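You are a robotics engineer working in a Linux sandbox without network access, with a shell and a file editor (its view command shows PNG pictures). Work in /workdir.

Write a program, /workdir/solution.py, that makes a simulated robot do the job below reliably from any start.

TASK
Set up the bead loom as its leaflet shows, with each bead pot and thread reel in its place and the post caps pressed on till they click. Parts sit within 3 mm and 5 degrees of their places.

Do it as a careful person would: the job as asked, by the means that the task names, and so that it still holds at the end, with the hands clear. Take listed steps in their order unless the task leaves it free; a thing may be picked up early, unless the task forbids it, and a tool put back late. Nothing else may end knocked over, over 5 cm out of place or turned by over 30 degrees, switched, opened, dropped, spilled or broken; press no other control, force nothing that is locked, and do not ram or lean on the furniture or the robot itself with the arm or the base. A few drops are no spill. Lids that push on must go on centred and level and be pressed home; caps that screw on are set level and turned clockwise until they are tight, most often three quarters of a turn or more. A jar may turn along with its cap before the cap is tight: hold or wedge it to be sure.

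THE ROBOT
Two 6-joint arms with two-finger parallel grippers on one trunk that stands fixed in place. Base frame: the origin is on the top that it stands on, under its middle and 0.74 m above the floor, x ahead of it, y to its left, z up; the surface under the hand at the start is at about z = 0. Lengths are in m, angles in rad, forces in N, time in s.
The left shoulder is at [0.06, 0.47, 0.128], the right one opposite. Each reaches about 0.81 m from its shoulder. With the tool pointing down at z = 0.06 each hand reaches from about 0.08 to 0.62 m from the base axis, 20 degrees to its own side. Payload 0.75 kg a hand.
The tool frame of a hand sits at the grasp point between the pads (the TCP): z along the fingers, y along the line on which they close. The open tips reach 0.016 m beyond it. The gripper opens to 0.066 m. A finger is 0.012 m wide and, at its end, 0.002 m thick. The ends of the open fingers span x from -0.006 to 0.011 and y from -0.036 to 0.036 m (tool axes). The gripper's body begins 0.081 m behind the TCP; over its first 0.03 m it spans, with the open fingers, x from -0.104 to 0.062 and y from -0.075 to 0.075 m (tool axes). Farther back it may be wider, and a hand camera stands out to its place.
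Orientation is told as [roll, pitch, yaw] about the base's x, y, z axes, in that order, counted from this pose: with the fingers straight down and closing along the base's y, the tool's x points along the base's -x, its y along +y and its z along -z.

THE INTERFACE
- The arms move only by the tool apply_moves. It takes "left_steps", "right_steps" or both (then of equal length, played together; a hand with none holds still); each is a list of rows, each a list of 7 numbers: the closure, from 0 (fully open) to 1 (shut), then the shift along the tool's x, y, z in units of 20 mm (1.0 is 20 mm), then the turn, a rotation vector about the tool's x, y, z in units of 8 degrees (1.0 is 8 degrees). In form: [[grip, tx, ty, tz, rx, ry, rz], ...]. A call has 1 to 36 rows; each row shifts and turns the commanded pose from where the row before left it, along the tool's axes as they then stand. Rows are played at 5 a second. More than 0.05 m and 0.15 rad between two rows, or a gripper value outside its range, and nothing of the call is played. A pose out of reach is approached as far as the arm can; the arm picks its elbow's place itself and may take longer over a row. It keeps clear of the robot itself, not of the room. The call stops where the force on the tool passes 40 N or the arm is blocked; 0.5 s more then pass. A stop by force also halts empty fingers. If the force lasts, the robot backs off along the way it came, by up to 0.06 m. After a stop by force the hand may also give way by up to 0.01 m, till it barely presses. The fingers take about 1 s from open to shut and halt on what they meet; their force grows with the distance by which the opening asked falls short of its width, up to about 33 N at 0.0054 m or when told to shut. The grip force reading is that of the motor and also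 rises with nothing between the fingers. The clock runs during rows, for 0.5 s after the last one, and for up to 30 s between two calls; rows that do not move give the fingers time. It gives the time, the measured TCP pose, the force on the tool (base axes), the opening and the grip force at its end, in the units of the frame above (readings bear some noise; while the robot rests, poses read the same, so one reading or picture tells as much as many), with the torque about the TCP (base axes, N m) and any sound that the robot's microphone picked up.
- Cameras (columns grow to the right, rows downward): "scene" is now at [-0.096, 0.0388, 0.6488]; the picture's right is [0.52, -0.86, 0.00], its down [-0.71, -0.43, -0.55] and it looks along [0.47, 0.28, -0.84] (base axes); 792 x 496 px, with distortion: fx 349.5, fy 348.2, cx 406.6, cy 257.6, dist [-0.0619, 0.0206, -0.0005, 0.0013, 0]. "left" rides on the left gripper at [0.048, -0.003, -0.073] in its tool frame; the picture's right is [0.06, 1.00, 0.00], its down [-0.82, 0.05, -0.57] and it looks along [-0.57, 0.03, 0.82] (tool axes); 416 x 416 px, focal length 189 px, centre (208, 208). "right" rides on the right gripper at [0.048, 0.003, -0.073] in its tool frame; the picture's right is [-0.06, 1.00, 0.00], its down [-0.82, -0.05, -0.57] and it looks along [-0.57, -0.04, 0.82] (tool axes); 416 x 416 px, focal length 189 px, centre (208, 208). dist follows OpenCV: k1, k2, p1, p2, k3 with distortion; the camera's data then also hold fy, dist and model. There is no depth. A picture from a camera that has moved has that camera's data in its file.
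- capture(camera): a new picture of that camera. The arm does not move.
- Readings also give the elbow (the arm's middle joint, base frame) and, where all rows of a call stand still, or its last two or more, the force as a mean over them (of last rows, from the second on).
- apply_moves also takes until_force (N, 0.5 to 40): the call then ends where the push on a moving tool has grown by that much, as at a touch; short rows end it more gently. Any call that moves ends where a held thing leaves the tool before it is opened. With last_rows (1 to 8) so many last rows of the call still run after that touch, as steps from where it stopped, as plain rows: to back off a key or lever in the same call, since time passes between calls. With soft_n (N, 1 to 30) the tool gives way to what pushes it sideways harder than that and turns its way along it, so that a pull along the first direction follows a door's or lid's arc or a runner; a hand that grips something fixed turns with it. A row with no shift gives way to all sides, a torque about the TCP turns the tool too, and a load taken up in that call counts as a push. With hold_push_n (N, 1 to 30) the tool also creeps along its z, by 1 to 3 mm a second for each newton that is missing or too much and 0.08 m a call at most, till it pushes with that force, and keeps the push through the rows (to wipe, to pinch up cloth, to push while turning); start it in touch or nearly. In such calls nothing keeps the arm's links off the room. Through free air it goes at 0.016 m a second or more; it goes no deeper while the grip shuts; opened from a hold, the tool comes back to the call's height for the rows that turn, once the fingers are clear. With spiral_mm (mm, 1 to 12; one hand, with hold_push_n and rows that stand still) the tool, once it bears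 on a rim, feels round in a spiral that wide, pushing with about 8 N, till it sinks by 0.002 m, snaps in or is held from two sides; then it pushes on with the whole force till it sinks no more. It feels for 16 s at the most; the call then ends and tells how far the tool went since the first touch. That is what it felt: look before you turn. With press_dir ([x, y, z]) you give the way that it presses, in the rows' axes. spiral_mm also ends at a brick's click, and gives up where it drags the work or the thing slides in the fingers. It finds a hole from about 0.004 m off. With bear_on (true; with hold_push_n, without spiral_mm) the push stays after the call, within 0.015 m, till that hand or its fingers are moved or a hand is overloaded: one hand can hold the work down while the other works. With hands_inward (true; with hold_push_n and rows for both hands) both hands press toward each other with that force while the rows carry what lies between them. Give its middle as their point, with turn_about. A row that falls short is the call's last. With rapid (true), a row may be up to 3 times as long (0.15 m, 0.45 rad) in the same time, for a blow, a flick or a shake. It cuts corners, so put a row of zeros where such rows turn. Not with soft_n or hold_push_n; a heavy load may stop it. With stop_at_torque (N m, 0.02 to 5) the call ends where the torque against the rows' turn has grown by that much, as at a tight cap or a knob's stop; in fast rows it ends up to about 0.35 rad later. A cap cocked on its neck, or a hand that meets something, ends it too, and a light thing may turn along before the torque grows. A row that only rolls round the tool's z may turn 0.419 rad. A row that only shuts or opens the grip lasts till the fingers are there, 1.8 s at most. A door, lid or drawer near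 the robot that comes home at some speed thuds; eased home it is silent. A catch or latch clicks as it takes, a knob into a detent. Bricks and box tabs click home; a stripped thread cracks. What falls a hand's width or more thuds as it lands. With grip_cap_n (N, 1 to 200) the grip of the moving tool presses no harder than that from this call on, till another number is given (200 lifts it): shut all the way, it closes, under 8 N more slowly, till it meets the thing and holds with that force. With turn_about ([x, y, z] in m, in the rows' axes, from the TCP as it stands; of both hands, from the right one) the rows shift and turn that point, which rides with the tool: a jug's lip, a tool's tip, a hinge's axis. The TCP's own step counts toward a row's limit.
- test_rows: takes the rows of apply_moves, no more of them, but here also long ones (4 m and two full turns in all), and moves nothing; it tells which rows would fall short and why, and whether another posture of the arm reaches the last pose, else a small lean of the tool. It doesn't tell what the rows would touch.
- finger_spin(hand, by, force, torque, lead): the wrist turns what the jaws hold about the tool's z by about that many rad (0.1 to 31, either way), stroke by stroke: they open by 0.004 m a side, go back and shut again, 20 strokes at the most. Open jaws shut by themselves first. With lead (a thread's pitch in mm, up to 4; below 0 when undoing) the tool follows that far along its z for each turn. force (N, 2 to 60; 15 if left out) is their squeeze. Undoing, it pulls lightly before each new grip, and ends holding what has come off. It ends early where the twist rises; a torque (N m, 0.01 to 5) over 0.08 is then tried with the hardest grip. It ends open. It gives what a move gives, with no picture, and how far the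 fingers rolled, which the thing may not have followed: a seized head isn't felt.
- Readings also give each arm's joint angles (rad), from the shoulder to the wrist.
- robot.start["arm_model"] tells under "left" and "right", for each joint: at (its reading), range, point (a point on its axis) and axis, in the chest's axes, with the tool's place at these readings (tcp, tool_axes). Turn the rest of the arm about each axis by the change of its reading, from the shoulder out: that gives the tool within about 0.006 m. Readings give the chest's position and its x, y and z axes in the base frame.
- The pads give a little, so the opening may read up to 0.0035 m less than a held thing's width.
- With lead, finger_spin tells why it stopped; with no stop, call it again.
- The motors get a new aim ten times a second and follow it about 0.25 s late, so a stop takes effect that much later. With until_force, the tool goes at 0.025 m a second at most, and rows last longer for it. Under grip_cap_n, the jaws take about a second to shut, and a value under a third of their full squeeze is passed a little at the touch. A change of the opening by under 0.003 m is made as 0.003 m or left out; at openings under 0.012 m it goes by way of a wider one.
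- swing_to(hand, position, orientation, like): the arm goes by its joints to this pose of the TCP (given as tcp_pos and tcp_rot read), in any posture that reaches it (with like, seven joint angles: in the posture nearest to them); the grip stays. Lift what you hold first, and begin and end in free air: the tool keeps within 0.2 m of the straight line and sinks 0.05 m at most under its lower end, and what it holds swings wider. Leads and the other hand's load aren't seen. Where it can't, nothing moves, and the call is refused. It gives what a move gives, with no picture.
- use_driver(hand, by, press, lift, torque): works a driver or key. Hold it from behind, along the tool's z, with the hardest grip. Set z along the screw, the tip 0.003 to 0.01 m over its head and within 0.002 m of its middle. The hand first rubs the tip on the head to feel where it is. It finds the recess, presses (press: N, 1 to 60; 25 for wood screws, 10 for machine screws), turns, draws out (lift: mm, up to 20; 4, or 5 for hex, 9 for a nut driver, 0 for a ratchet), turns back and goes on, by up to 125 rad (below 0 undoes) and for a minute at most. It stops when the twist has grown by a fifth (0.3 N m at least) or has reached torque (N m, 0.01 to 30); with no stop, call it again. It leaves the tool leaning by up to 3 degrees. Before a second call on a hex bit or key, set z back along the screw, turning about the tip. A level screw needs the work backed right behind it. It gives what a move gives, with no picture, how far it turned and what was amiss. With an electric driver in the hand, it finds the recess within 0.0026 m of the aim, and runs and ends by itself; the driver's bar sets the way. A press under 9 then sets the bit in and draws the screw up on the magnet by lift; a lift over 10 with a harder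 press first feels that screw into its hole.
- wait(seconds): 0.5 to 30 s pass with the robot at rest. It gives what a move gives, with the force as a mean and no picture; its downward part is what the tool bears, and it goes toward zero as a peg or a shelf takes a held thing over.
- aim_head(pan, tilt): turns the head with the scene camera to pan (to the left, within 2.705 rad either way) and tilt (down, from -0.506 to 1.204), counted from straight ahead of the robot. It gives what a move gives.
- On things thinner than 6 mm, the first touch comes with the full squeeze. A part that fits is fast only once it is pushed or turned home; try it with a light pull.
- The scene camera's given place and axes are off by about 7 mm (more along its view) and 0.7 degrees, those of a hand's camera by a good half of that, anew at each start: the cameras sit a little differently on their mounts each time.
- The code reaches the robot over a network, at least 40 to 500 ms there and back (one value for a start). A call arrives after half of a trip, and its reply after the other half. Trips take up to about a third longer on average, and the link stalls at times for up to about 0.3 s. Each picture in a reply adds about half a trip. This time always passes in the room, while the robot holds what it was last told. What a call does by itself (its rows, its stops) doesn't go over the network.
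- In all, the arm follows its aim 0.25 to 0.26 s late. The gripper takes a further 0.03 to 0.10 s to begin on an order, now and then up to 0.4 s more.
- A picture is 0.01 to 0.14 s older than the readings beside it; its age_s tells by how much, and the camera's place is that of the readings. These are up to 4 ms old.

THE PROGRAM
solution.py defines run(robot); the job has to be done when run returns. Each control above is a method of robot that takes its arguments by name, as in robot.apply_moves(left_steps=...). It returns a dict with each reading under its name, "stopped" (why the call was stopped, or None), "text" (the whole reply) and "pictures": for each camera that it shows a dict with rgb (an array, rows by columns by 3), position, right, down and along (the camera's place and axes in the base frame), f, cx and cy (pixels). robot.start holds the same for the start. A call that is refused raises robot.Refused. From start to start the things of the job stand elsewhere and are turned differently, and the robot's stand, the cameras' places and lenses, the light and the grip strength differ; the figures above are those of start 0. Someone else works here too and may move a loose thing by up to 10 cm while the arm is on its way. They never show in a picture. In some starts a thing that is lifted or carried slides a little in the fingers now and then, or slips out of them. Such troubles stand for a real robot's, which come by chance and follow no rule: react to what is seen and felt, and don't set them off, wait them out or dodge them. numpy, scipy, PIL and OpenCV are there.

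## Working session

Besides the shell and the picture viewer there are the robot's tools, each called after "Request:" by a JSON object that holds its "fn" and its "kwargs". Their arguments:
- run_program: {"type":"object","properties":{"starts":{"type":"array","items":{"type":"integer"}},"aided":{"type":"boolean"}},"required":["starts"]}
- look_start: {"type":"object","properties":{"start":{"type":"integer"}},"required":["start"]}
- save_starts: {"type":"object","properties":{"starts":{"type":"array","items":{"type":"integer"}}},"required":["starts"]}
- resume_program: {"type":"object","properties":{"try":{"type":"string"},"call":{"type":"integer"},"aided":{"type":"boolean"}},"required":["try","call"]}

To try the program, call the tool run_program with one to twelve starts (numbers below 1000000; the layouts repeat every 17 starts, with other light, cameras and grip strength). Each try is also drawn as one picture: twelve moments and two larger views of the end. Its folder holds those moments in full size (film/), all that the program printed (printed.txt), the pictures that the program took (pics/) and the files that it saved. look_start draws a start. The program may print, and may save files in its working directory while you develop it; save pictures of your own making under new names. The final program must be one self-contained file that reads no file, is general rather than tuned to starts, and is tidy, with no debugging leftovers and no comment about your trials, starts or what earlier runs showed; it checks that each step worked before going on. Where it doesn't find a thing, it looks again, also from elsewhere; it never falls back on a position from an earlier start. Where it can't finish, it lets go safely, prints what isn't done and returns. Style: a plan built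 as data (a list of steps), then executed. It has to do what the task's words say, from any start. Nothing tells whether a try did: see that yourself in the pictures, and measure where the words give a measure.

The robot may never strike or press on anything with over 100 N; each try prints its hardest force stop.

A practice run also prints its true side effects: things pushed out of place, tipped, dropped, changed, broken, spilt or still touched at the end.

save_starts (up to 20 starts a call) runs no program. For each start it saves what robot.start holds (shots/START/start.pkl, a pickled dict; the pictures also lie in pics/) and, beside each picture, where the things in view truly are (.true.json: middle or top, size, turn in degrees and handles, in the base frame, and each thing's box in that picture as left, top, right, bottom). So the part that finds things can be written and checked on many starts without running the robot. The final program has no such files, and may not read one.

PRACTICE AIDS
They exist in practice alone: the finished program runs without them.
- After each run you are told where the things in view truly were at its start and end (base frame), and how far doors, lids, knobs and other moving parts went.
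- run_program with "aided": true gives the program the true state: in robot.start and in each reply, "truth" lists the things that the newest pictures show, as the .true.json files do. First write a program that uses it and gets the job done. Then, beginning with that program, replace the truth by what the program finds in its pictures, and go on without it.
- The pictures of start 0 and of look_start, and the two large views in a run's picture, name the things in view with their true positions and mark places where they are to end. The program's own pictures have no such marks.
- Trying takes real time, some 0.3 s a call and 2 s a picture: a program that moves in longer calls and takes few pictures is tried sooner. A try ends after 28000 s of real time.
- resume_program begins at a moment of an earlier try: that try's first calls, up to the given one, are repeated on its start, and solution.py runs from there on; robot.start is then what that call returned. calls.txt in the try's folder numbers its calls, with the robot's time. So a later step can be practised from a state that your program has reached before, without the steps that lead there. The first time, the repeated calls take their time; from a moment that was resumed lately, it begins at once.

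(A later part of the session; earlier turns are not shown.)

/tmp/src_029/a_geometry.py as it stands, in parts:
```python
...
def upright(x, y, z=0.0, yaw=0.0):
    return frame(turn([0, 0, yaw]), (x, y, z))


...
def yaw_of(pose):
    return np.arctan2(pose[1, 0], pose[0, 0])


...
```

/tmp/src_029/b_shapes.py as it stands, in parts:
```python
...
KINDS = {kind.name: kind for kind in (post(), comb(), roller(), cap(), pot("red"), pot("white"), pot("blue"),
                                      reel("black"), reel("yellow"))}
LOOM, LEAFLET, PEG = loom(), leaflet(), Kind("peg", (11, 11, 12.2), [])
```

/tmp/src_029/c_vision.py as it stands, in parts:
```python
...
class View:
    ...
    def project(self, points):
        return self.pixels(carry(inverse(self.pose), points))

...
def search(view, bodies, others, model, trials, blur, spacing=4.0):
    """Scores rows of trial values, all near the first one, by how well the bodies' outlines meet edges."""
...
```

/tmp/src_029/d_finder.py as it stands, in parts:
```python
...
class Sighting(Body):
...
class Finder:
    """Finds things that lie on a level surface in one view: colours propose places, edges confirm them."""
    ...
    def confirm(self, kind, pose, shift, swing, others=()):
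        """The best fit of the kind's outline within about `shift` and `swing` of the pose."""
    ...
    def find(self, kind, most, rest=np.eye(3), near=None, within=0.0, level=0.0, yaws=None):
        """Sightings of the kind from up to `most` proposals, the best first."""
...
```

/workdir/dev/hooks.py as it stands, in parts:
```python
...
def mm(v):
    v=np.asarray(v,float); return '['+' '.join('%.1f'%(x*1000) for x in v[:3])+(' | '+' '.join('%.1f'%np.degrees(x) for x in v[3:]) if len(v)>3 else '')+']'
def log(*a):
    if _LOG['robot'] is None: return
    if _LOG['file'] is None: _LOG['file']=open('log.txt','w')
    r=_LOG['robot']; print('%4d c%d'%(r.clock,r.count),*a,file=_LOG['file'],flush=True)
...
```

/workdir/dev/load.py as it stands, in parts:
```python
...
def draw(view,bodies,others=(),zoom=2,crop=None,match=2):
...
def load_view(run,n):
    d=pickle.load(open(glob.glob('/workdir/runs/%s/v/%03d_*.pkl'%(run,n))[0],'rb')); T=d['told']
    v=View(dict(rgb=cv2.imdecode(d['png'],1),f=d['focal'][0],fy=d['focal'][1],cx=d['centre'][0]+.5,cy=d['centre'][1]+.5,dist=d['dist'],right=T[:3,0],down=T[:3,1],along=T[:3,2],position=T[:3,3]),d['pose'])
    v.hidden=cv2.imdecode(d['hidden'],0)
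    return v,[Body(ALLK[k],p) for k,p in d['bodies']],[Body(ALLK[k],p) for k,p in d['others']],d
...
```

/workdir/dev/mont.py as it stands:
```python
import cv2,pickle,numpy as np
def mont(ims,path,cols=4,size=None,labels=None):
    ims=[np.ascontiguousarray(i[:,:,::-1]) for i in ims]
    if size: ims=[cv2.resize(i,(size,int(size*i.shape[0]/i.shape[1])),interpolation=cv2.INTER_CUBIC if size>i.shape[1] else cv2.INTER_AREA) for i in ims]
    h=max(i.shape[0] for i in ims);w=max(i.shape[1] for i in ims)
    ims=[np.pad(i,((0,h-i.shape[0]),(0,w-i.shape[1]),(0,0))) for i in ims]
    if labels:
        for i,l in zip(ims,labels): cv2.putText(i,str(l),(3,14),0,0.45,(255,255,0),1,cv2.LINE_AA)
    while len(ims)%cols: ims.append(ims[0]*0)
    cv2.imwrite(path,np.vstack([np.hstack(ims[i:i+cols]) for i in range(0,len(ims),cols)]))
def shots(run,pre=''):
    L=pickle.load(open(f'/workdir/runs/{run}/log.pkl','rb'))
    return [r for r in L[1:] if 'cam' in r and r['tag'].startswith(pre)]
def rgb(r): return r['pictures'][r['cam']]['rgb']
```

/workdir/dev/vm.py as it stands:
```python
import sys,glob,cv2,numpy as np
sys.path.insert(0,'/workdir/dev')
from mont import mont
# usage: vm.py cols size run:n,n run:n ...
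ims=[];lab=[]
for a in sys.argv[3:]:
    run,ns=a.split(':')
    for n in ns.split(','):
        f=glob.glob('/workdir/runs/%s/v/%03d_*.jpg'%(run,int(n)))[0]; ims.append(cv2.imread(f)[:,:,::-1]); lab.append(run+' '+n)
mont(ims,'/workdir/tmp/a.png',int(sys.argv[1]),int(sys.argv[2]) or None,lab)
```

View /workdir/tmp/a.png

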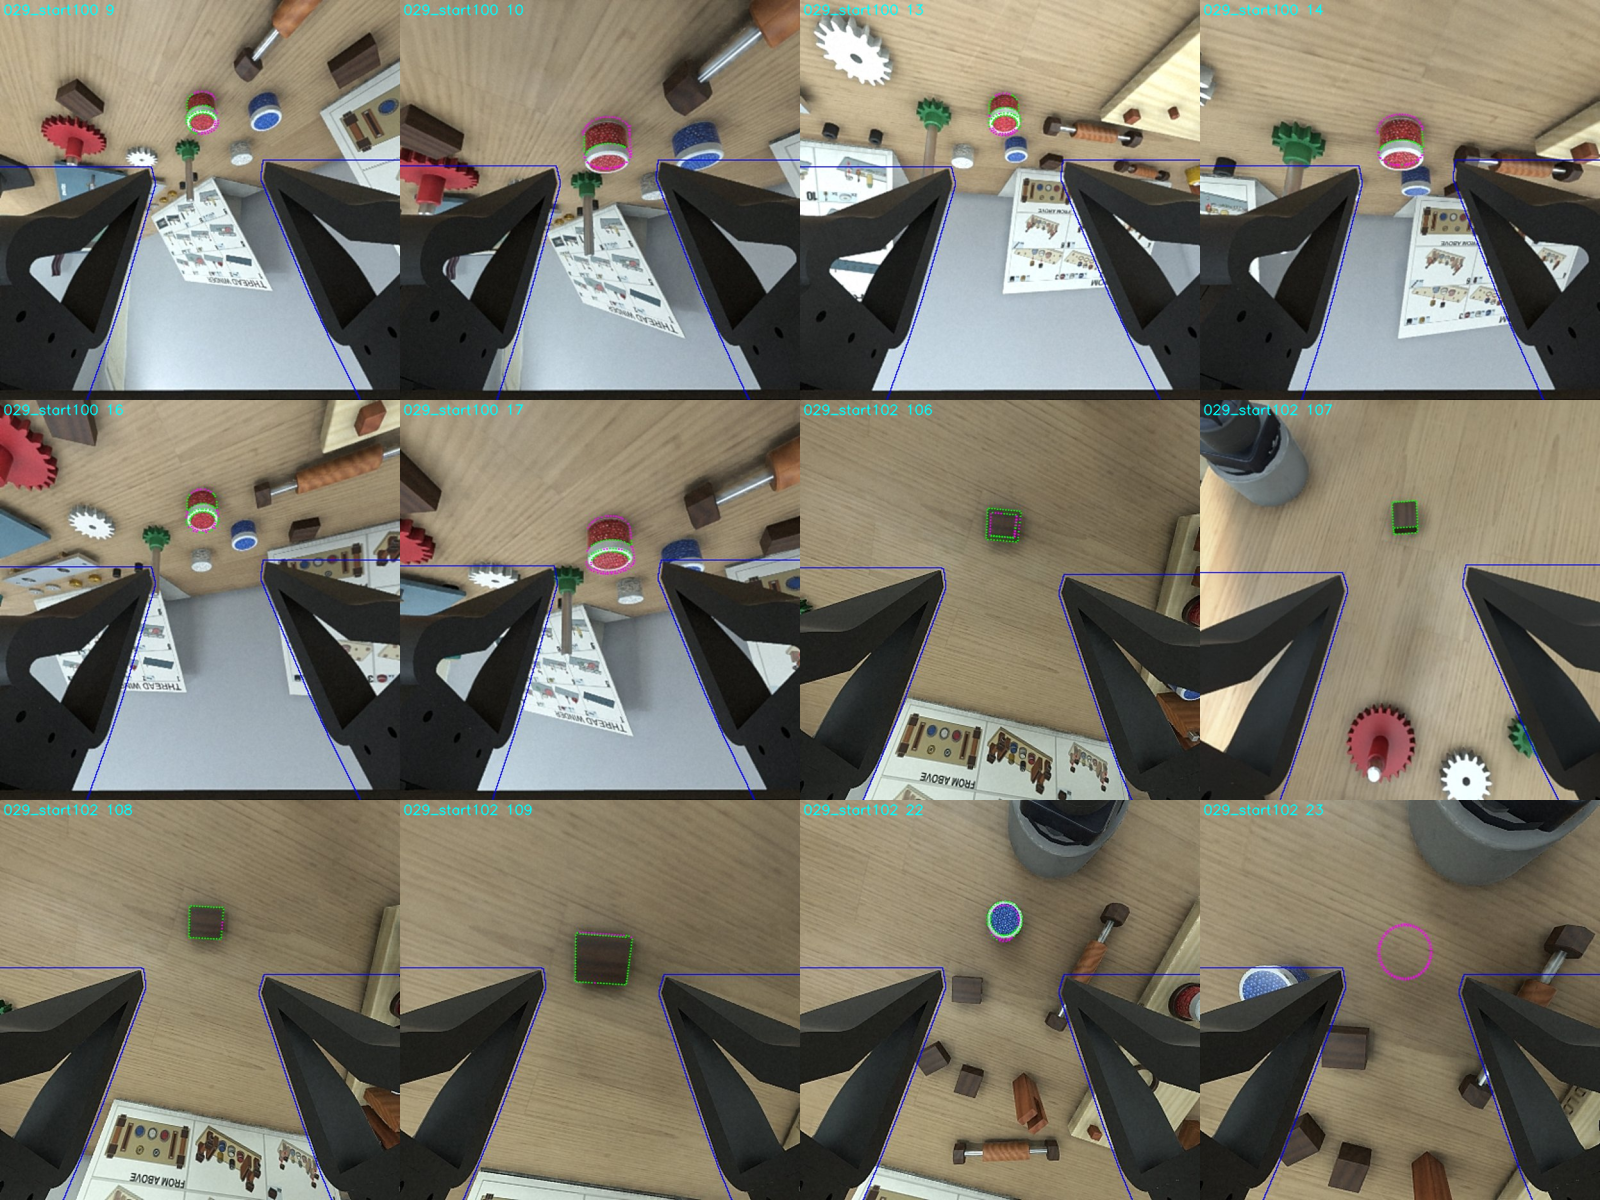

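```bash
cd /workdir; python3 dev/vm.py 4 400 029_start105:10,12,13,14,15,16,17,18,19,20,60,61,62,63,64,65; cp tmp/a.png tmp/b.png; cat > dev/t42.py <<'EOF'
exec(open('/workdir/dev/load.py').read())
ims=[]
for n in (9,10,14,17):
    v,b,o,d=load_view('029_start100',n)
    c=v.project(b[0].at); 
    ims.append(cv2.resize(draw(v,b,o,zoom=6,crop=(c[0]-40,c[1]-40,c[0]+40,c[1]+40)),(400,400)))
for n in (9,10,14,17):
    v,b,o,d=load_view('029_start100',n)
    c=v.project(b[0].at); 
    ims.append(cv2.resize(draw(v,[],o,zoom=6,crop=(c[0]-40,c[1]-40,c[0]+40,c[1]+40)) if 0 else cv2.resize(v.rgb[int(c[1]-40):int(c[1]+40),int(c[0]-40):int(c[0]+40)],(400,400),interpolation=cv2.INTER_CUBIC),(400,400)))
cv2.imwrite('/workdir/tmp/a.png',np.vstack([np.hstack(ims[:4]),np.hstack(ims[4:])])[:,:,::-1])
EOF
python3 dev/t42.py; grep -n "pot" src/b_shapes.py
```

```text
46:        return [RESTS[number] for number in {"roller": [0], "reel": [0, 1], "pot": [0, 1, 3]}.get(self.shape, range(4))]
81:def pot(paint):
84:    return Kind(paint + " pot", (36, 36, 28), solids, True)
125:KINDS = {kind.name: kind for kind in (post(), comb(), roller(), cap(), pot("red"), pot("white"), pot("blue"),
```

View /workdir/tmp/a.png

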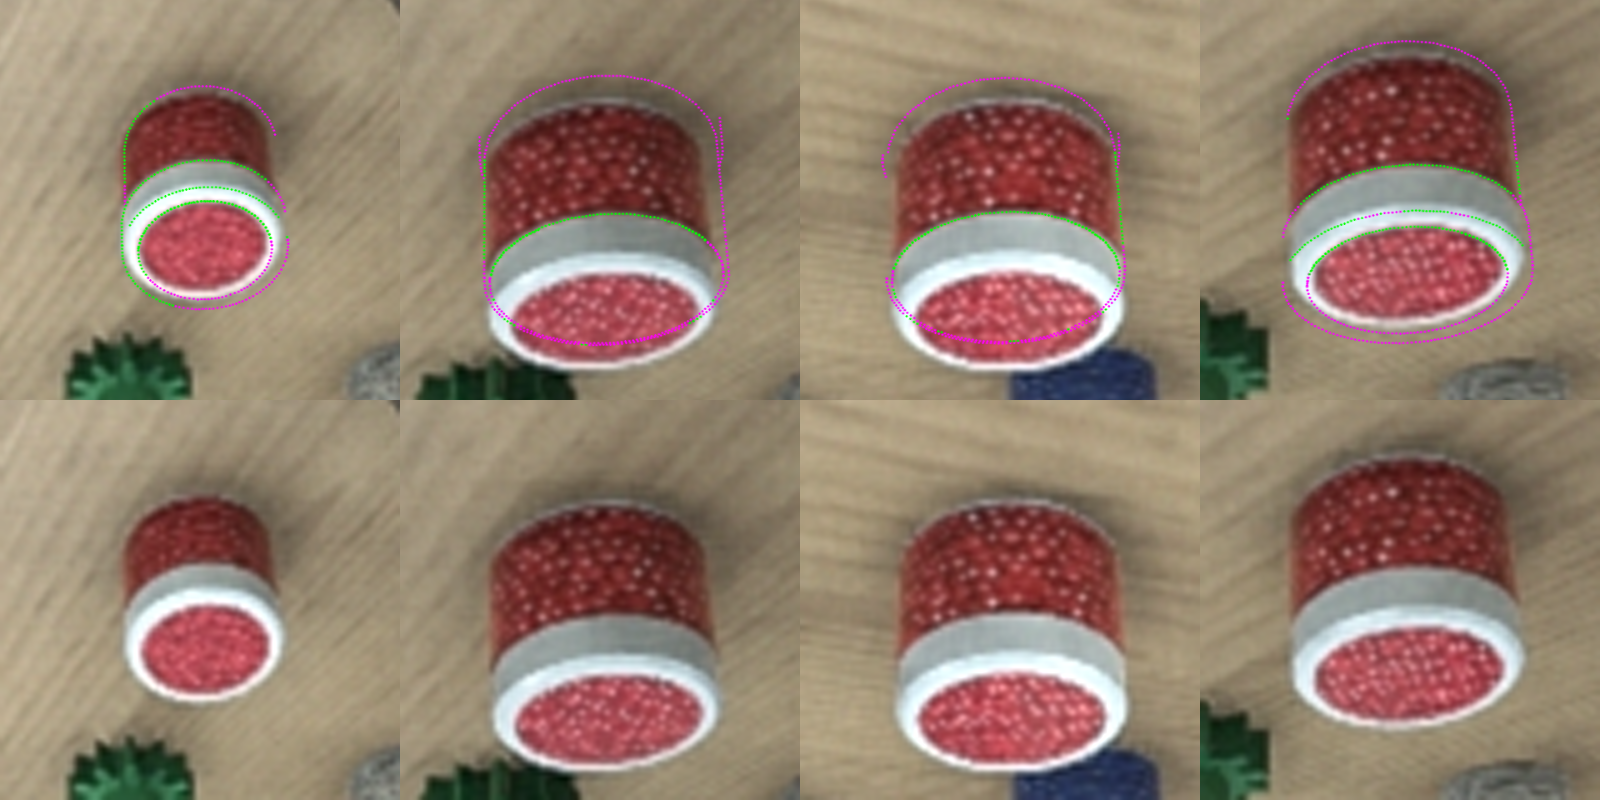

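View /workdir/tmp/b.png

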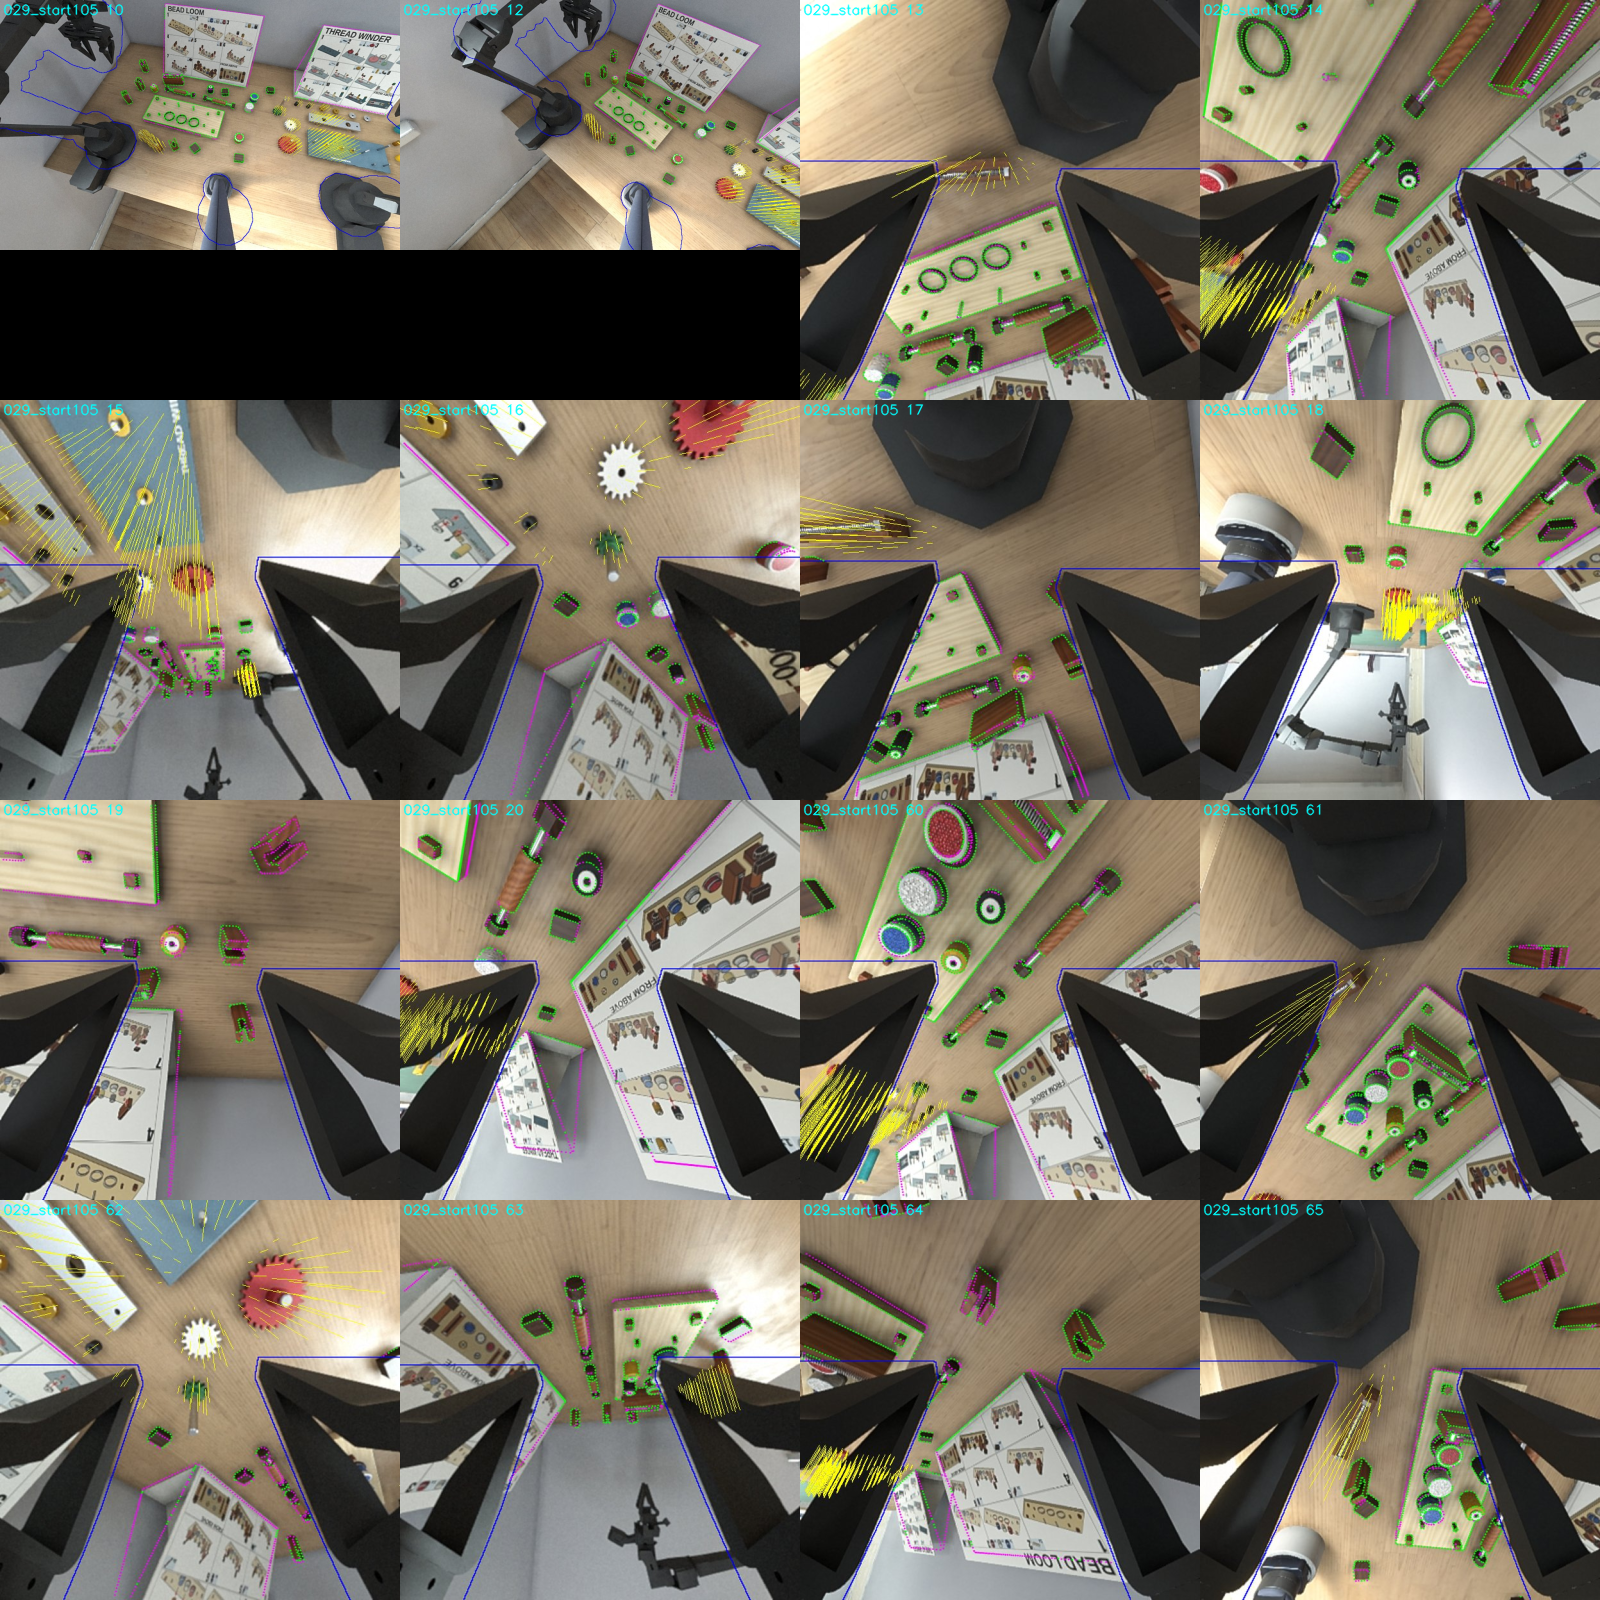

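```bash
cd /workdir; cat src/c_vision.py | sed -n 105,306p; sed -n 60,127p src/b_shapes.py
```

```text
def cast_rays(view, rays, bodies):
    """For each ray: how far it goes, and the normal, the paint and the number of the body that it meets."""
    eye = view.pose[:3, 3]
    down = rays[:, 2] < -1e-3
    reach = np.where(down, -eye[2] / np.where(down, rays[:, 2], -1), 9.0) + 0.004
    normal = np.tile(UP, (len(rays), 1))
    paint, owner = np.full(len(rays), PAINT_NAMES.index("table")), np.full(len(rays), -1)
    for number, body in enumerate(bodies):
        origin, local = carry(inverse(body.pose), eye), rays @ body.pose[:3, :3]
        for solid in body.solids:
            towards = solid.middle - origin
            near = np.flatnonzero(towards @ towards - (local @ towards) ** 2 < solid.radius ** 2)
            if len(near):
                distance, face = solid.cast(origin, local[near])
                first = distance < reach[near]
                near = near[first]
                reach[near], normal[near] = distance[first], face[first] @ body.pose[:3, :3].T
                paint[near], owner[near] = PAINT_NAMES.index(solid.paint), number
    return reach, normal, paint, owner


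class Outline:
    """Points on the edges of some bodies that a view should show, with the step in tone to expect at each."""

    def __init__(self, view, bodies, others=(), spacing=3.0):
        points, normals, owners = [], [], []
        for number, body in enumerate(bodies):
            to_camera = inverse(view.pose) @ body.pose
            eye = inverse(to_camera)[:3, 3]
            ends = np.vstack([solid.edges(eye) for solid in body.solids])
            local = carry(to_camera, ends)
            depth = np.maximum(local[:, :, 2].mean(1), 0.04)
            span = np.minimum(np.linalg.norm(np.diff(view.pixels(local), axis=1)[:, 0], axis=1),
                              2 * view.focal[0] * np.linalg.norm(ends[:, 1] - ends[:, 0], axis=1) / depth)
            count = np.diff(np.floor(np.r_[0, np.cumsum(span)] / spacing)).astype(int)
            edge = np.repeat(np.arange(len(ends)), count)
            share = (np.arange(len(edge)) - np.repeat(np.cumsum(count) - count, count) + 0.5) / count[edge]
            along = ends[edge, 1] - ends[edge, 0]
            spots = ends[edge, 0] + share[:, None] * along
            local = carry(to_camera, spots)
            pixels = view.pixels(local)
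            way = view.pixels(carry(to_camera, spots + 1e-3 * along)) - pixels
            keep = (local[:, 2] > 0.02) & view.shows(pixels)
            points.append(spots[keep])
            normals.append(way[keep, ::-1] * [1, -1] / np.linalg.norm(way[keep], axis=1)[:, None])
            owners.append(np.full(keep.sum(), number))
        self.view, self.bodies = view, bodies
        self.points, self.normals, self.owners = np.vstack(points), np.vstack(normals), np.concatenate(owners)
        self._keep_visible([*bodies, *others])

    def _keep_visible(self, scene):
        view, n = self.view, len(self.points)
        pixels = self.pixels(view.pose, [body.pose for body in self.bodies])
        world = self.in_frame(np.eye(4), [body.pose for body in self.bodies])
        distance = np.linalg.norm(world - view.pose[:3, 3], axis=1)
        offsets = np.array([-0.12, 0.12, -1.6, 1.6])[:, None, None]
        reach, normal, paint, owner = cast_rays(view, view.rays(pixels + offsets * self.normals), scene)
        reach, normal, paint, owner = (value.reshape(4, n, *value.shape[1:]) for value in (reach, normal, paint, owner))
        slack = 0.0012 + 0.006 * distance
        here = (np.abs(reach[:2] - distance) < slack) & (owner[:2] == self.owners)
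        covered = (reach[:2] < distance - slack).any(0)
        step = PAINT_TONES[paint[1]] - PAINT_TONES[paint[0]]
        contrast = np.linalg.norm(step / TONE_SPREAD, axis=1)
        self.plain = contrast < 0.8
        folded = ((normal[0] * normal[1]).sum(1) < 0.7) | ~here.all(0)
        clear = (paint[2:] == paint[:2]).all(0)
        self.strength = np.where(self.plain, 0.35, np.clip(contrast / 3, 0.35, 1)) * np.where(clear, 1, 0.4)
        self.detector = np.where(self.plain[:, None], [1 / 0.3, 0, 0],
                                 step / TONE_SPREAD ** 2 / np.maximum(contrast, 0.1)[:, None] ** 2)
        self.paints = paint[:2].T
        self.select(here.any(0) & ~covered & (~self.plain | (folded & clear)))

    def select(self, keep):
        for name in ("points", "normals", "owners", "plain", "strength", "detector", "paints"):
            setattr(self, name, getattr(self, name)[keep])

    def in_frame(self, outer, poses):
        local = np.empty_like(self.points)
        back = inverse(outer)
        for number, pose in enumerate(poses):
            mine = self.owners == number
            local[mine] = carry(back @ pose, self.points[mine])
        return local

    def pixels(self, camera, poses):
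        return self.view.pixels(self.in_frame(camera, poses))

    def response(self, pixels, blur):
        """How much the picture at pixels[i, j] looks like edge point i; about 1 for a full match."""
        grid = pixels.astype(np.float32)
        along_x, along_y = (cv2.remap(steps, grid, None, cv2.INTER_LINEAR) for steps in self.view.steps(blur))
        value = (np.einsum("ijk,ik->ij", along_x, (self.detector * self.normals[:, :1]).astype(np.float32))
                 + np.einsum("ijk,ik->ij", along_y, (self.detector * self.normals[:, 1:]).astype(np.float32)))
        return np.where(self.plain[:, None], np.abs(value), value)

    def match(self, pixels, reach):
        """Each point's offset along its normal to the likeliest edge nearby, and how good that edge is."""
        offsets = np.arange(-np.ceil(2 * reach) - 2, np.ceil(2 * reach) + 2.5) / 2
        grid = np.float32(pixels[:, None] + offsets[:, None] * self.normals[:, None])
        profile, points = self.response(grid, 0.6), np.arange(len(pixels))
        middle = profile[:, 2:-2]
        peak = (middle >= profile[:, 1:-3]) & (middle > profile[:, 3:-1]) & (middle > 0.15)
        nearness = np.exp(-0.5 * (offsets[2:-2] / (0.8 * reach)) ** 2)
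        best = np.where(peak, np.minimum(middle, 1.0) * nearness, 0).argmax(1)
        quality = np.where(peak, np.clip(middle / 0.5, 0, 1), 0)[points, best]
        profile *= cv2.remap(self.view.light, grid, None, cv2.INTER_LINEAR)
        before, top, after = (profile[points, best + step] for step in (0, 2, 4))
        summit = np.clip(0.5 * (before - after) / np.minimum(before - 2 * top + after, -1e-6), -0.9, 0.9)
        offset = offsets[best + 2] + summit
        return np.where(quality > 0, offset, 0), quality


@dataclass
class Fit:
    values: np.ndarray      # the fitted unknowns
    spread: np.ndarray      # their covariance
    support: np.ndarray     # for each body, the share of its outline that the picture bears out
    seen: np.ndarray        # for each body, how much outline is in view


def place_all(view, bodies, model, values):
    view.pose, poses = model(values)
    for body, pose in zip(bodies, poses):
        body.pose = pose


def search(view, bodies, others, model, trials, blur, spacing=4.0):
    """Scores rows of trial values, all near the first one, by how well the bodies' outlines meet edges."""
    place_all(view, bodies, model, trials[0])
    outline = Outline(view, bodies, others, spacing)
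    if len(outline.points) < 6:
        return np.zeros(len(trials))
    start = outline.in_frame(*model(trials[0]))
    slopes = np.stack([(outline.in_frame(*model(trials[0] + step)) - start) / 1e-4
                       for step in np.eye(trials.shape[1]) * 1e-4], 1).astype(np.float32)
    scores = []
    for moves in np.array_split(trials - trials[0], 1 + len(trials) * len(start) // 100000):
        local = start[:, None].astype(np.float32) + moves.astype(np.float32) @ slopes
        scores.append(outline.strength @ np.clip(outline.response(view.pixels(local), blur), -0.2, 0.7))
    return np.concatenate(scores) / (0.7 * outline.strength.sum())


def refine(view, bodies, others, model, values, prior, reaches=(5, 3, 2, 1.5), mean=None, trust=1.0):
    """Fits the unknowns of `model` (values -> camera pose, body poses) to the edges; `prior` is their covariance."""
    values, spacing = np.array(values, float), 2.5
    mean = np.zeros(len(values)) if mean is None else mean
    firmness = np.linalg.inv(np.diag(np.square(prior)) if np.ndim(prior) == 1 else prior)
    system = firmness
    for reach in reaches:
        place_all(view, bodies, model, values)
        outline = Outline(view, bodies, others, spacing)
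        if len(outline.points) < 4:
            return Fit(values, np.linalg.inv(firmness), np.zeros(len(bodies)), np.zeros(len(bodies)))
        pixels = outline.pixels(*model(values))
        offset, quality = outline.match(pixels, reach)
        slope = np.stack([((outline.pixels(*model(values + step)) - pixels) * outline.normals).sum(1) / 1e-5
                          for step in np.eye(len(values)) * 1e-5], 1)
        change = np.zeros(len(values))
        for scale in (reach, reach / 2, reach / 3, reach / 3):
            weight = trust * outline.strength * quality / (1 + ((offset - slope @ change) / scale) ** 2) ** 2
            system = firmness + slope.T * weight @ slope
            change = np.linalg.solve(system, slope.T * weight @ offset - firmness @ (values - mean))
        values += change
    place_all(view, bodies, model, values)
    borne = outline.strength * quality * (np.abs(offset - slope @ change) < 1.0)
    seen = np.bincount(outline.owners, outline.strength, len(bodies))
    return Fit(values, np.linalg.inv(system), np.bincount(outline.owners, borne, len(bodies)) / np.maximum(seen, 1e-6),
               seen * spacing)


def locate(view, bodies, others, model, prior, trust=1.0):
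    """Like refine, but first searches, from coarse to fine, as far as the prior lets the outline stray."""
    prior = np.diag(np.square(prior)) if np.ndim(prior) == 1 else prior
    root, values = np.linalg.cholesky(prior), np.zeros(len(prior))
    place_all(view, bodies, model, values)
    outline = Outline(view, bodies, others, 6.0)
    if len(outline.points) < len(prior):
        return refine(view, bodies, others, model, values, prior, trust=trust)
    pixels = outline.pixels(*model(values))
    slope = np.stack([(outline.pixels(*model(1e-3 * way)) - pixels).ravel() / 1e-3 for way in root.T], 1)
    _, sizes, ways = np.linalg.svd(slope / np.sqrt(len(pixels)), full_matrices=False)
    reach, per_pixel = 2.7 * sizes, ways @ root.T / np.maximum(sizes, 1e-6)[:, None]
    while reach.max() > 3.5:
        step = 2.0
        while np.prod(2 * np.round(reach / step) + 1) > 5000:
            step *= 1.1
        moves = lattice(0 * reach, **{f"v{k}": (half, step) for k, half in enumerate(reach)})
        trials = values + moves @ per_pixel
        scores = search(view, bodies, others, model, trials, round(step / 2), max(4.0, step))
        values = trials[(scores - 0.004 * (np.linalg.solve(root, trials.T) ** 2).sum(0)).argmax()]
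        reach = np.minimum(reach, 1.2 * step)
    return refine(view, bodies, others, model, values, prior, (4, 3, 2, 1.5), trust=trust)


def lattice(start, **axes):
    """Trial values: `start`, then a grid about it; axes are given as v<index>=(half width, step)."""
    start = np.asarray(start, float)
    ticks = [np.arange(-round(half / step), round(half / step) + 1) * step for half, step in axes.values()]
    grid = np.zeros((int(np.prod([len(t) for t in ticks])), len(start)))
    grid[:, [int(name[1:]) for name in axes]] = np.stack(np.meshgrid(*ticks), -1).reshape(len(grid), -1)
    return np.vstack([start, start + grid])
    slot, socket = Prism(oblong(9.2, 21.5), 6, 32), Prism(oblong(12, 12), -32, -19)
    return Kind("post", (25.6, 21.5, 64), [Prism(oblong(25.6, 21.5), -32, 32, "cherry", hollows=[slot, socket])])


def comb():
    solids = [Prism(oblong(21.5, 96), -30, 22, "mahogany"),
              Prism(disc(6.4, 0, -27, 10), -40.5, 40.5, "spring", ALONG_Y)]
    for side in BOTH:
        end = oblong(9.4, 5.6, 0, side * 43.3)
        solids += [Prism(end, 22, 29.5, "mahogany"), Prism(end, 29.5, 30, "steel")]
    return Kind("comb", (21.5, 96, 60), solids)


def roller():
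    solids = [Prism(disc(20, sides=20), -33.2, 33.2, "barrel", ALONG_Y)]
    for side in BOTH:
        solids.append(Prism(disc(6.8, sides=12), *sorted((side * 33.2, side * 60.2)), "steel", ALONG_Y))
        solids.append(Prism(disc(23.6, sides=12), *sorted((side * 60.2, side * 75)), "walnut", ALONG_Y))
    return Kind("roller", (23, 150, 23), solids)


def pot(paint):
    solids = [Prism(disc(34.5), -14, 7, paint), Prism(disc(36), 7, 14, "lid"), Prism(disc(29), 14, 14.1, paint),
              Prism(disc(33), -14.1, -14, "lid")]
    return Kind(paint + " pot", (36, 36, 28), solids, True)


def reel(paint):
    core = Prism(disc(18.4, sides=20), -19, 19, "lid", hollows=[Prism(disc(6.9, sides=12), -19, 19)])
    return Kind(paint + " reel", (29, 29, 38), [Prism(disc(29), -15, 15, paint), core], True)


def cap():
    socket = Prism(oblong(26.4, 22.4), -7.9, 0)
    return Kind("cap", (33.5, 29.5, 16), [Prism(oblong(33.5, 29.5), -7.9, 7.9, "walnut", hollows=[socket])])


def loom():
    """The loom's base: x runs along the board, and the rings are on its -y side."""
    top = BOARD_TOP
    solids = [Prism(oblong(333.7, 134), -top, top, "pine")]
    for a, b in itertools.product(BOTH, BOTH):
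        solids.append(Prism(oblong(11, 11, a * 145, b * 46), top, top + 12.2, "cherry"))
        solids.append(Prism(disc(7.3, a * 102, b * 30, 14), top, top + 11.7, "cherry"))
    solids += [Prism(disc(5.3, a * 35, 36, 12), top, top + 26.7, "pin") for a in BOTH]
    for x in (-56, 0, 56):
        hollow = Prism(disc(37.7, x, -26), top, top + 6)
        solids.append(Prism(disc(44.7, x, -26), top, top + 6, "walnut", hollows=[hollow]))
    return Kind("loom", (334, 134, 2 * top), solids, period=2 * np.pi)


def leaflet():
    """A leaflet on its stand, leaning back along x."""
    wedge = Prism(oblong(174, 440), -126, 126, "paper", top_outline=oblong(2, 440, 86))
    return Kind("leaflet", (174, 440, 252), [wedge], period=2 * np.pi)


def fingers(opening):
    """The two fingers' front halves in the tool frame."""
    def section(side, x0, x1, y0, y1):
        return oblong(x1 - x0, y1 - y0, (x0 + x1) / 2, side * (y0 + y1 + opening / MM) / 2)
    return [Prism(section(side, -22.4, 19, 5.7, 27.3), -41, 15.7, "finger",
                  top_outline=section(side, -2.05, 7.75, 0.1, 1.8)) for side in BOTH]


KINDS = {kind.name: kind for kind in (post(), comb(), roller(), cap(), pot("red"), pot("white"), pot("blue"),
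                                      reel("black"), reel("yellow"))}
LOOM, LEAFLET, PEG = loom(), leaflet(), Kind("peg", (11, 11, 12.2), [])
```

```bash
cd /workdir; cat > dev/t43.py <<'EOF'
exec(open('/workdir/dev/load.py').read())
ims=[]
for n in (1,2,3,10,11,12,13,17,61,65):
    v,b,o,d=load_view('029_start105',n)
    known=b[:1] if v.size[0]>500 else [x for x in b if x.kind is not LEAFLET]
    f=Finder(v,known)
    S=f.find(KINDS['comb'],7)
    tr=Sighting(KINDS['comb'],upright(0.105,0.297,0.03,np.radians(159)))
    c=f.confirm(tr.kind,tr.pose,0.01,0.2)
    print(n,[(mm(s.at),round(np.degrees(yaw_of(s.pose))),round(s.merit,2)) for s in S[:4]],'TRUE',mm(c.at),round(c.support,2),round(c.colour,2),round(c.seen))
    if v.size[0]>500:
        p=v.project(tr.at); ims.append(cv2.resize(draw(v,[c],[],zoom=4,crop=(p[0]-50,p[1]-50,p[0]+50,p[1]+50)),(400,400)))
cv2.imwrite('/workdir/tmp/a.png',np.vstack([np.hstack(ims[:3]),np.hstack(ims[3:6])])[:,:,::-1])
EOF
python3 dev/t43.py; python3 dev/vm.py 4 400 029_start100:4,5,6,7 >/dev/null; cp tmp/a.png tmp/b.png; python3 dev/t43.py >/dev/null
```

```text
1 [('[441.1 313.3 30.0]', 12, np.float64(0.65)), ('[481.0 297.4 30.0]', 121, np.float64(0.22)), ('[504.4 500.8 30.0]', 122, np.float64(0.18)), ('[470.7 361.6 30.0]', 106, np.float64(0.17))] TRUE [104.0 291.9 30.0] 0.86 0.34 277
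2 [('[442.0 319.0 30.0]', 11, np.float64(0.69)), ('[483.4 302.2 30.0]', 122, np.float64(0.23)), ('[483.2 302.2 30.0]', 123, np.float64(0.22)), ('[525.9 520.4 30.0]', 128, np.float64(0.18))] TRUE [104.6 297.5 30.0] 0.85 0.46 306
3 [('[442.1 319.2 30.0]', 11, np.float64(0.72)), ('[522.6 523.8 30.0]', 135, np.float64(0.22)), ('[470.0 375.8 30.0]', 117, np.float64(0.19)), ('[483.5 304.2 30.0]', 120, np.float64(0.18))] TRUE [104.7 297.4 30.0] 0.86 0.39 261
10 [('[441.6 319.8 30.0]', 11, np.float64(0.64)), ('[496.2 500.3 30.0]', 122, np.float64(0.21)), ('[481.2 303.2 30.0]', 122, np.float64(0.18)), ('[482.4 301.5 30.0]', 120, np.float64(0.16))] TRUE [104.5 297.6 30.0] 0.86 0.34 274
11 [('[441.9 319.3 30.0]', 11, np.float64(0.69)), ('[499.7 503.7 30.0]', 124, np.float64(0.16)), ('[528.4 534.1 30.0]', 141, np.float64(0.16)), ('[483.1 302.7 30.0]', 123, np.float64(0.15))] TRUE [104.4 297.4 30.0] 0.85 0.41 308
12 [('[442.1 319.8 30.0]', 11, np.float64(0.7)), ('[482.7 304.1 30.0]', 120, np.float64(0.17)), ('[523.4 520.0 30.0]', 119, np.float64(0.17)), ('[508.6 509.7 30.0]', 120, np.float64(0.17))] TRUE [104.6 297.5 30.0] 0.87 0.39 262
13 [('[442.8 319.4 30.0]', 11, np.float64(0.28)), ('[448.0 319.5 30.0]', 19, np.float64(0.23)), ('[444.9 301.0 30.0]', 9, np.float64(0.17)), ('[440.7 328.4 30.0]', 28, np.float64(0.17))] TRUE [104.8 296.9 30.0] 0.66 0.33 389
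17 [('[104.0 296.5 30.0]', 159, np.float64(0.68)), ('[441.9 318.7 30.0]', 11, np.float64(0.63)), ('[442.0 318.6 30.0]', 12, np.float64(0.56)), ('[444.8 320.5 30.0]', 17, np.float64(0.27))] TRUE [104.0 296.5 30.0] 0.95 0.51 382
61 [('[314.6 508.8 30.0]', 122, np.float64(0.17)), ('[265.1 302.0 30.0]', 96, np.float64(0.12)), ('[114.5 441.7 30.0]', 180, np.float64(0.03)), ('[284.3 309.7 30.0]', 93, np.float64(0.02))] TRUE [105.2 296.3 30.0] 0.85 0.3 205
65 [('[272.2 301.2 30.0]', 84, np.float64(0.17)), ('[309.0 511.4 30.0]', 127, np.float64(0.08)), ('[388.0 474.6 30.0]', 106, np.float64(0.05)), ('[83.0 378.4 30.0]', 90, np.float64(0.02))] TRUE [104.5 296.3 30.0] 0.86 0.37 395
```

View /workdir/tmp/a.png

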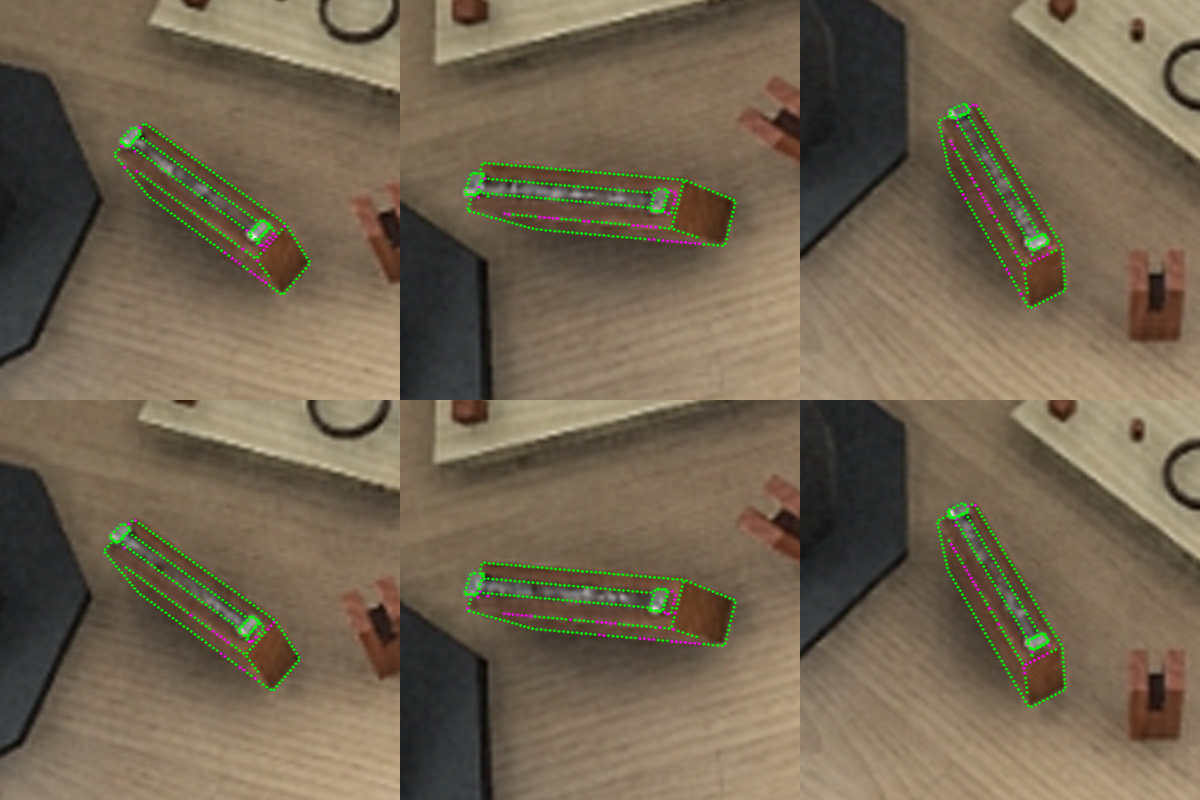

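View /workdir/tmp/b.png

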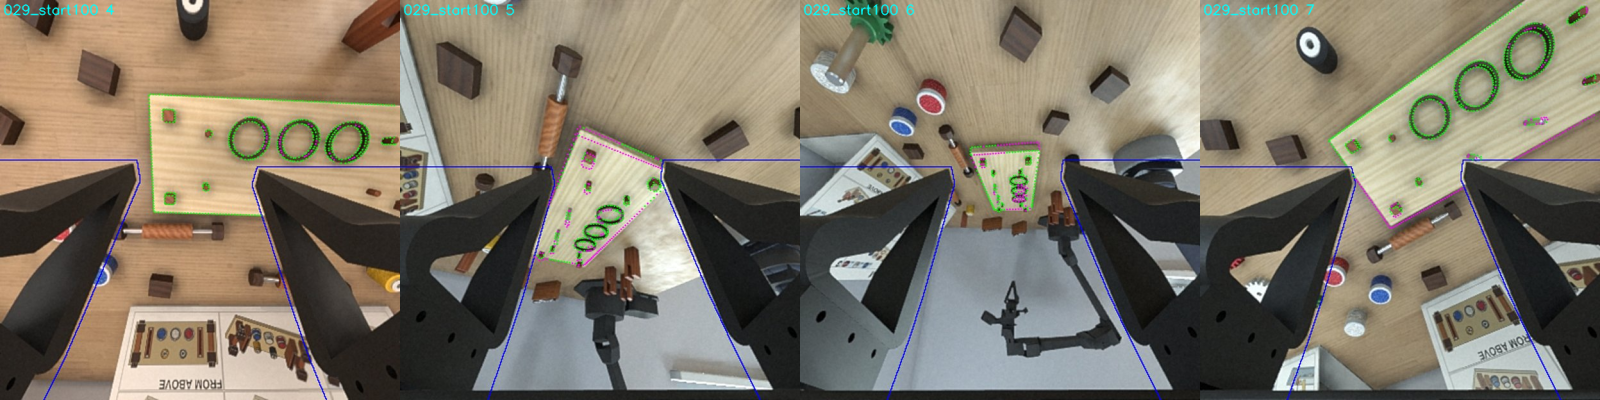

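```bash
cd /workdir; python3 - <<'EOF'
import glob,re
for f in sorted(glob.glob('runs/02[0-9]_start*/log.txt')):
    L=open(f).read().splitlines()
    out=[]
    for l in L:
        if '==' in l: break
        m=re.search(r'_loom seen (\w+) \[(.*?)\]',l)
        if m: out.append('/'.join(re.findall(r'\d\.\d+',m.group(2))))
        if 'survey missing' in l: miss=re.search(r'missing (\[.*?\])',l).group(1)
    if out: print(f.split('/')[1],' '.join(out),miss if miss!='[]' else '')
EOF
```

```text
020_start42 0.82 0.71 0.89 0.77 0.89 0.65/0.63/0.6 
020_start43 0.86 0.88 0.95 0.88 0.86 0.88 
020_start44 0.96 0.84 0.91 0.8 0.81 0.93 
020_start45 0.96 0.89 0.99 0.94 0.82 0.94 
020_start46 0.95 0.82 0.94 0.88 0.84 0.98 
021_start42 0.81 0.73 0.89 0.76 0.89 0.64/0.63/0.59 
021_start43 0.87 0.88 0.94 0.88 0.86 0.89 
021_start44 0.96 0.83 0.91 0.8 0.82 0.92 
021_start45 0.96 0.9 0.99 0.93 0.83 0.95 
021_start46 0.94 0.82 0.95 0.89 0.84 0.98 
021_start47 0.9 0.88 0.98 0.86 0.71 0.79 
021_start48 0.89 0.82 0.97 0.84 0.87 0.85 
021_start49 0.94 0.85 0.97 0.63/0.57/0.5 0.71 0.86 
022_start50 0.96 0.88 1.0 0.9 0.97 0.87 
022_start51 0.83 0.8 0.98 0.76 0.79 0.83 ['yellow reel']
022_start52 0.94 0.81 0.96 0.88 0.85 0.83 
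022_start53 0.96 0.9 0.97 0.85 0.98 0.86 
022_start54 0.98 0.89 0.97 0.86 0.78 0.76 
022_start55 0.96 0.84 0.81 0.82 0.98 0.84 
022_start58 0.95 0.81 0.98 0.95 0.89 0.82 
022_start60 0.98 0.85 0.98 0.8 0.79 0.87 
023_start61 0.97 0.89 0.98 0.81 0.95 0.79 
023_start62 0.94 0.84 0.97 0.94 0.85 0.96 
023_start63 0.92 0.77 0.92 0.84 0.74 0.95 
023_start64 0.9 0.9 0.76 0.86 0.78 0.86 
023_start65 0.9 0.58/0.77 0.96 0.75 0.76 0.86 
023_start66 0.96 0.84 0.94 0.54/0.52/0.47 0.49/0.51/0.34 0.83 
023_start67 0.96 0.89 1.0 0.84 0.77 0.93 
023_start69 0.96 0.85 0.98 0.86 0.82 0.81 
024_start68 0.81 0.82 0.96 0.7 0.77 0.76 ['yellow reel']
024_start70 0.92 0.78 0.91 0.85 0.98 0.87 
024_start71 0.95 0.89 0.98 0.92 0.86 0.82 
024_start72 0.96 0.86 0.95 0.73 0.65/0.64 0.92 
024_start73 0.94 0.85 0.96 0.94 0.87 0.97 
024_start74 0.77 0.81 0.82 0.8 0.21/0.84 0.83 
024_start75 0.95 0.85 1.0 0.91 0.87 0.97 
024_start76 0.94 0.86 0.97 0.9 0.83 0.97 
025_start70 0.55/0.53/0.49 0.64/0.62/0.58 0.57/0.55/0.51 
026_start70 0.88 0.81 0.12/0.13/0.1 0.23/0.79 0.77 0.7 0.77 
027_start77 0.9 0.87 0.96 0.83 0.78 0.84 
027_start78 0.96 0.9 0.99 0.85 0.95 0.84 
027_start79 0.95 0.84 0.97 0.85 0.69 0.97 
027_start80 0.93 0.87 0.98 0.82 0.7 0.95 
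027_start81 0.95 0.96 0.82 0.88 0.85 0.92 
027_start82 0.85 0.78 0.96 0.75 0.83 0.89 
027_start83 0.95 0.81 0.91 0.59/0.56/0.52 0.5/0.52/0.37 0.85 
027_start84 0.92 0.79 0.82 0.86 0.96 0.82 
029_start100 0.97 0.83 0.97 0.63/0.6/0.53 0.65/0.61/0.42 0.85 
029_start101 0.97 0.81 0.98 0.91 0.96 0.88 
029_start102 0.92 0.84 0.98 0.73 0.78 0.81 
029_start103 0.95 0.83 0.97 0.87 0.79 0.84 
029_start104 0.97 0.9 0.95 0.8 0.94 0.83 
029_start105 0.96 0.88 0.98 0.87 0.78 0.75 ['comb']
029_start106 0.96 0.87 0.96 0.87 0.59/0.62/0.54 0.89 
029_start107 0.96 0.87 0.98 0.81 0.72 0.92 
```

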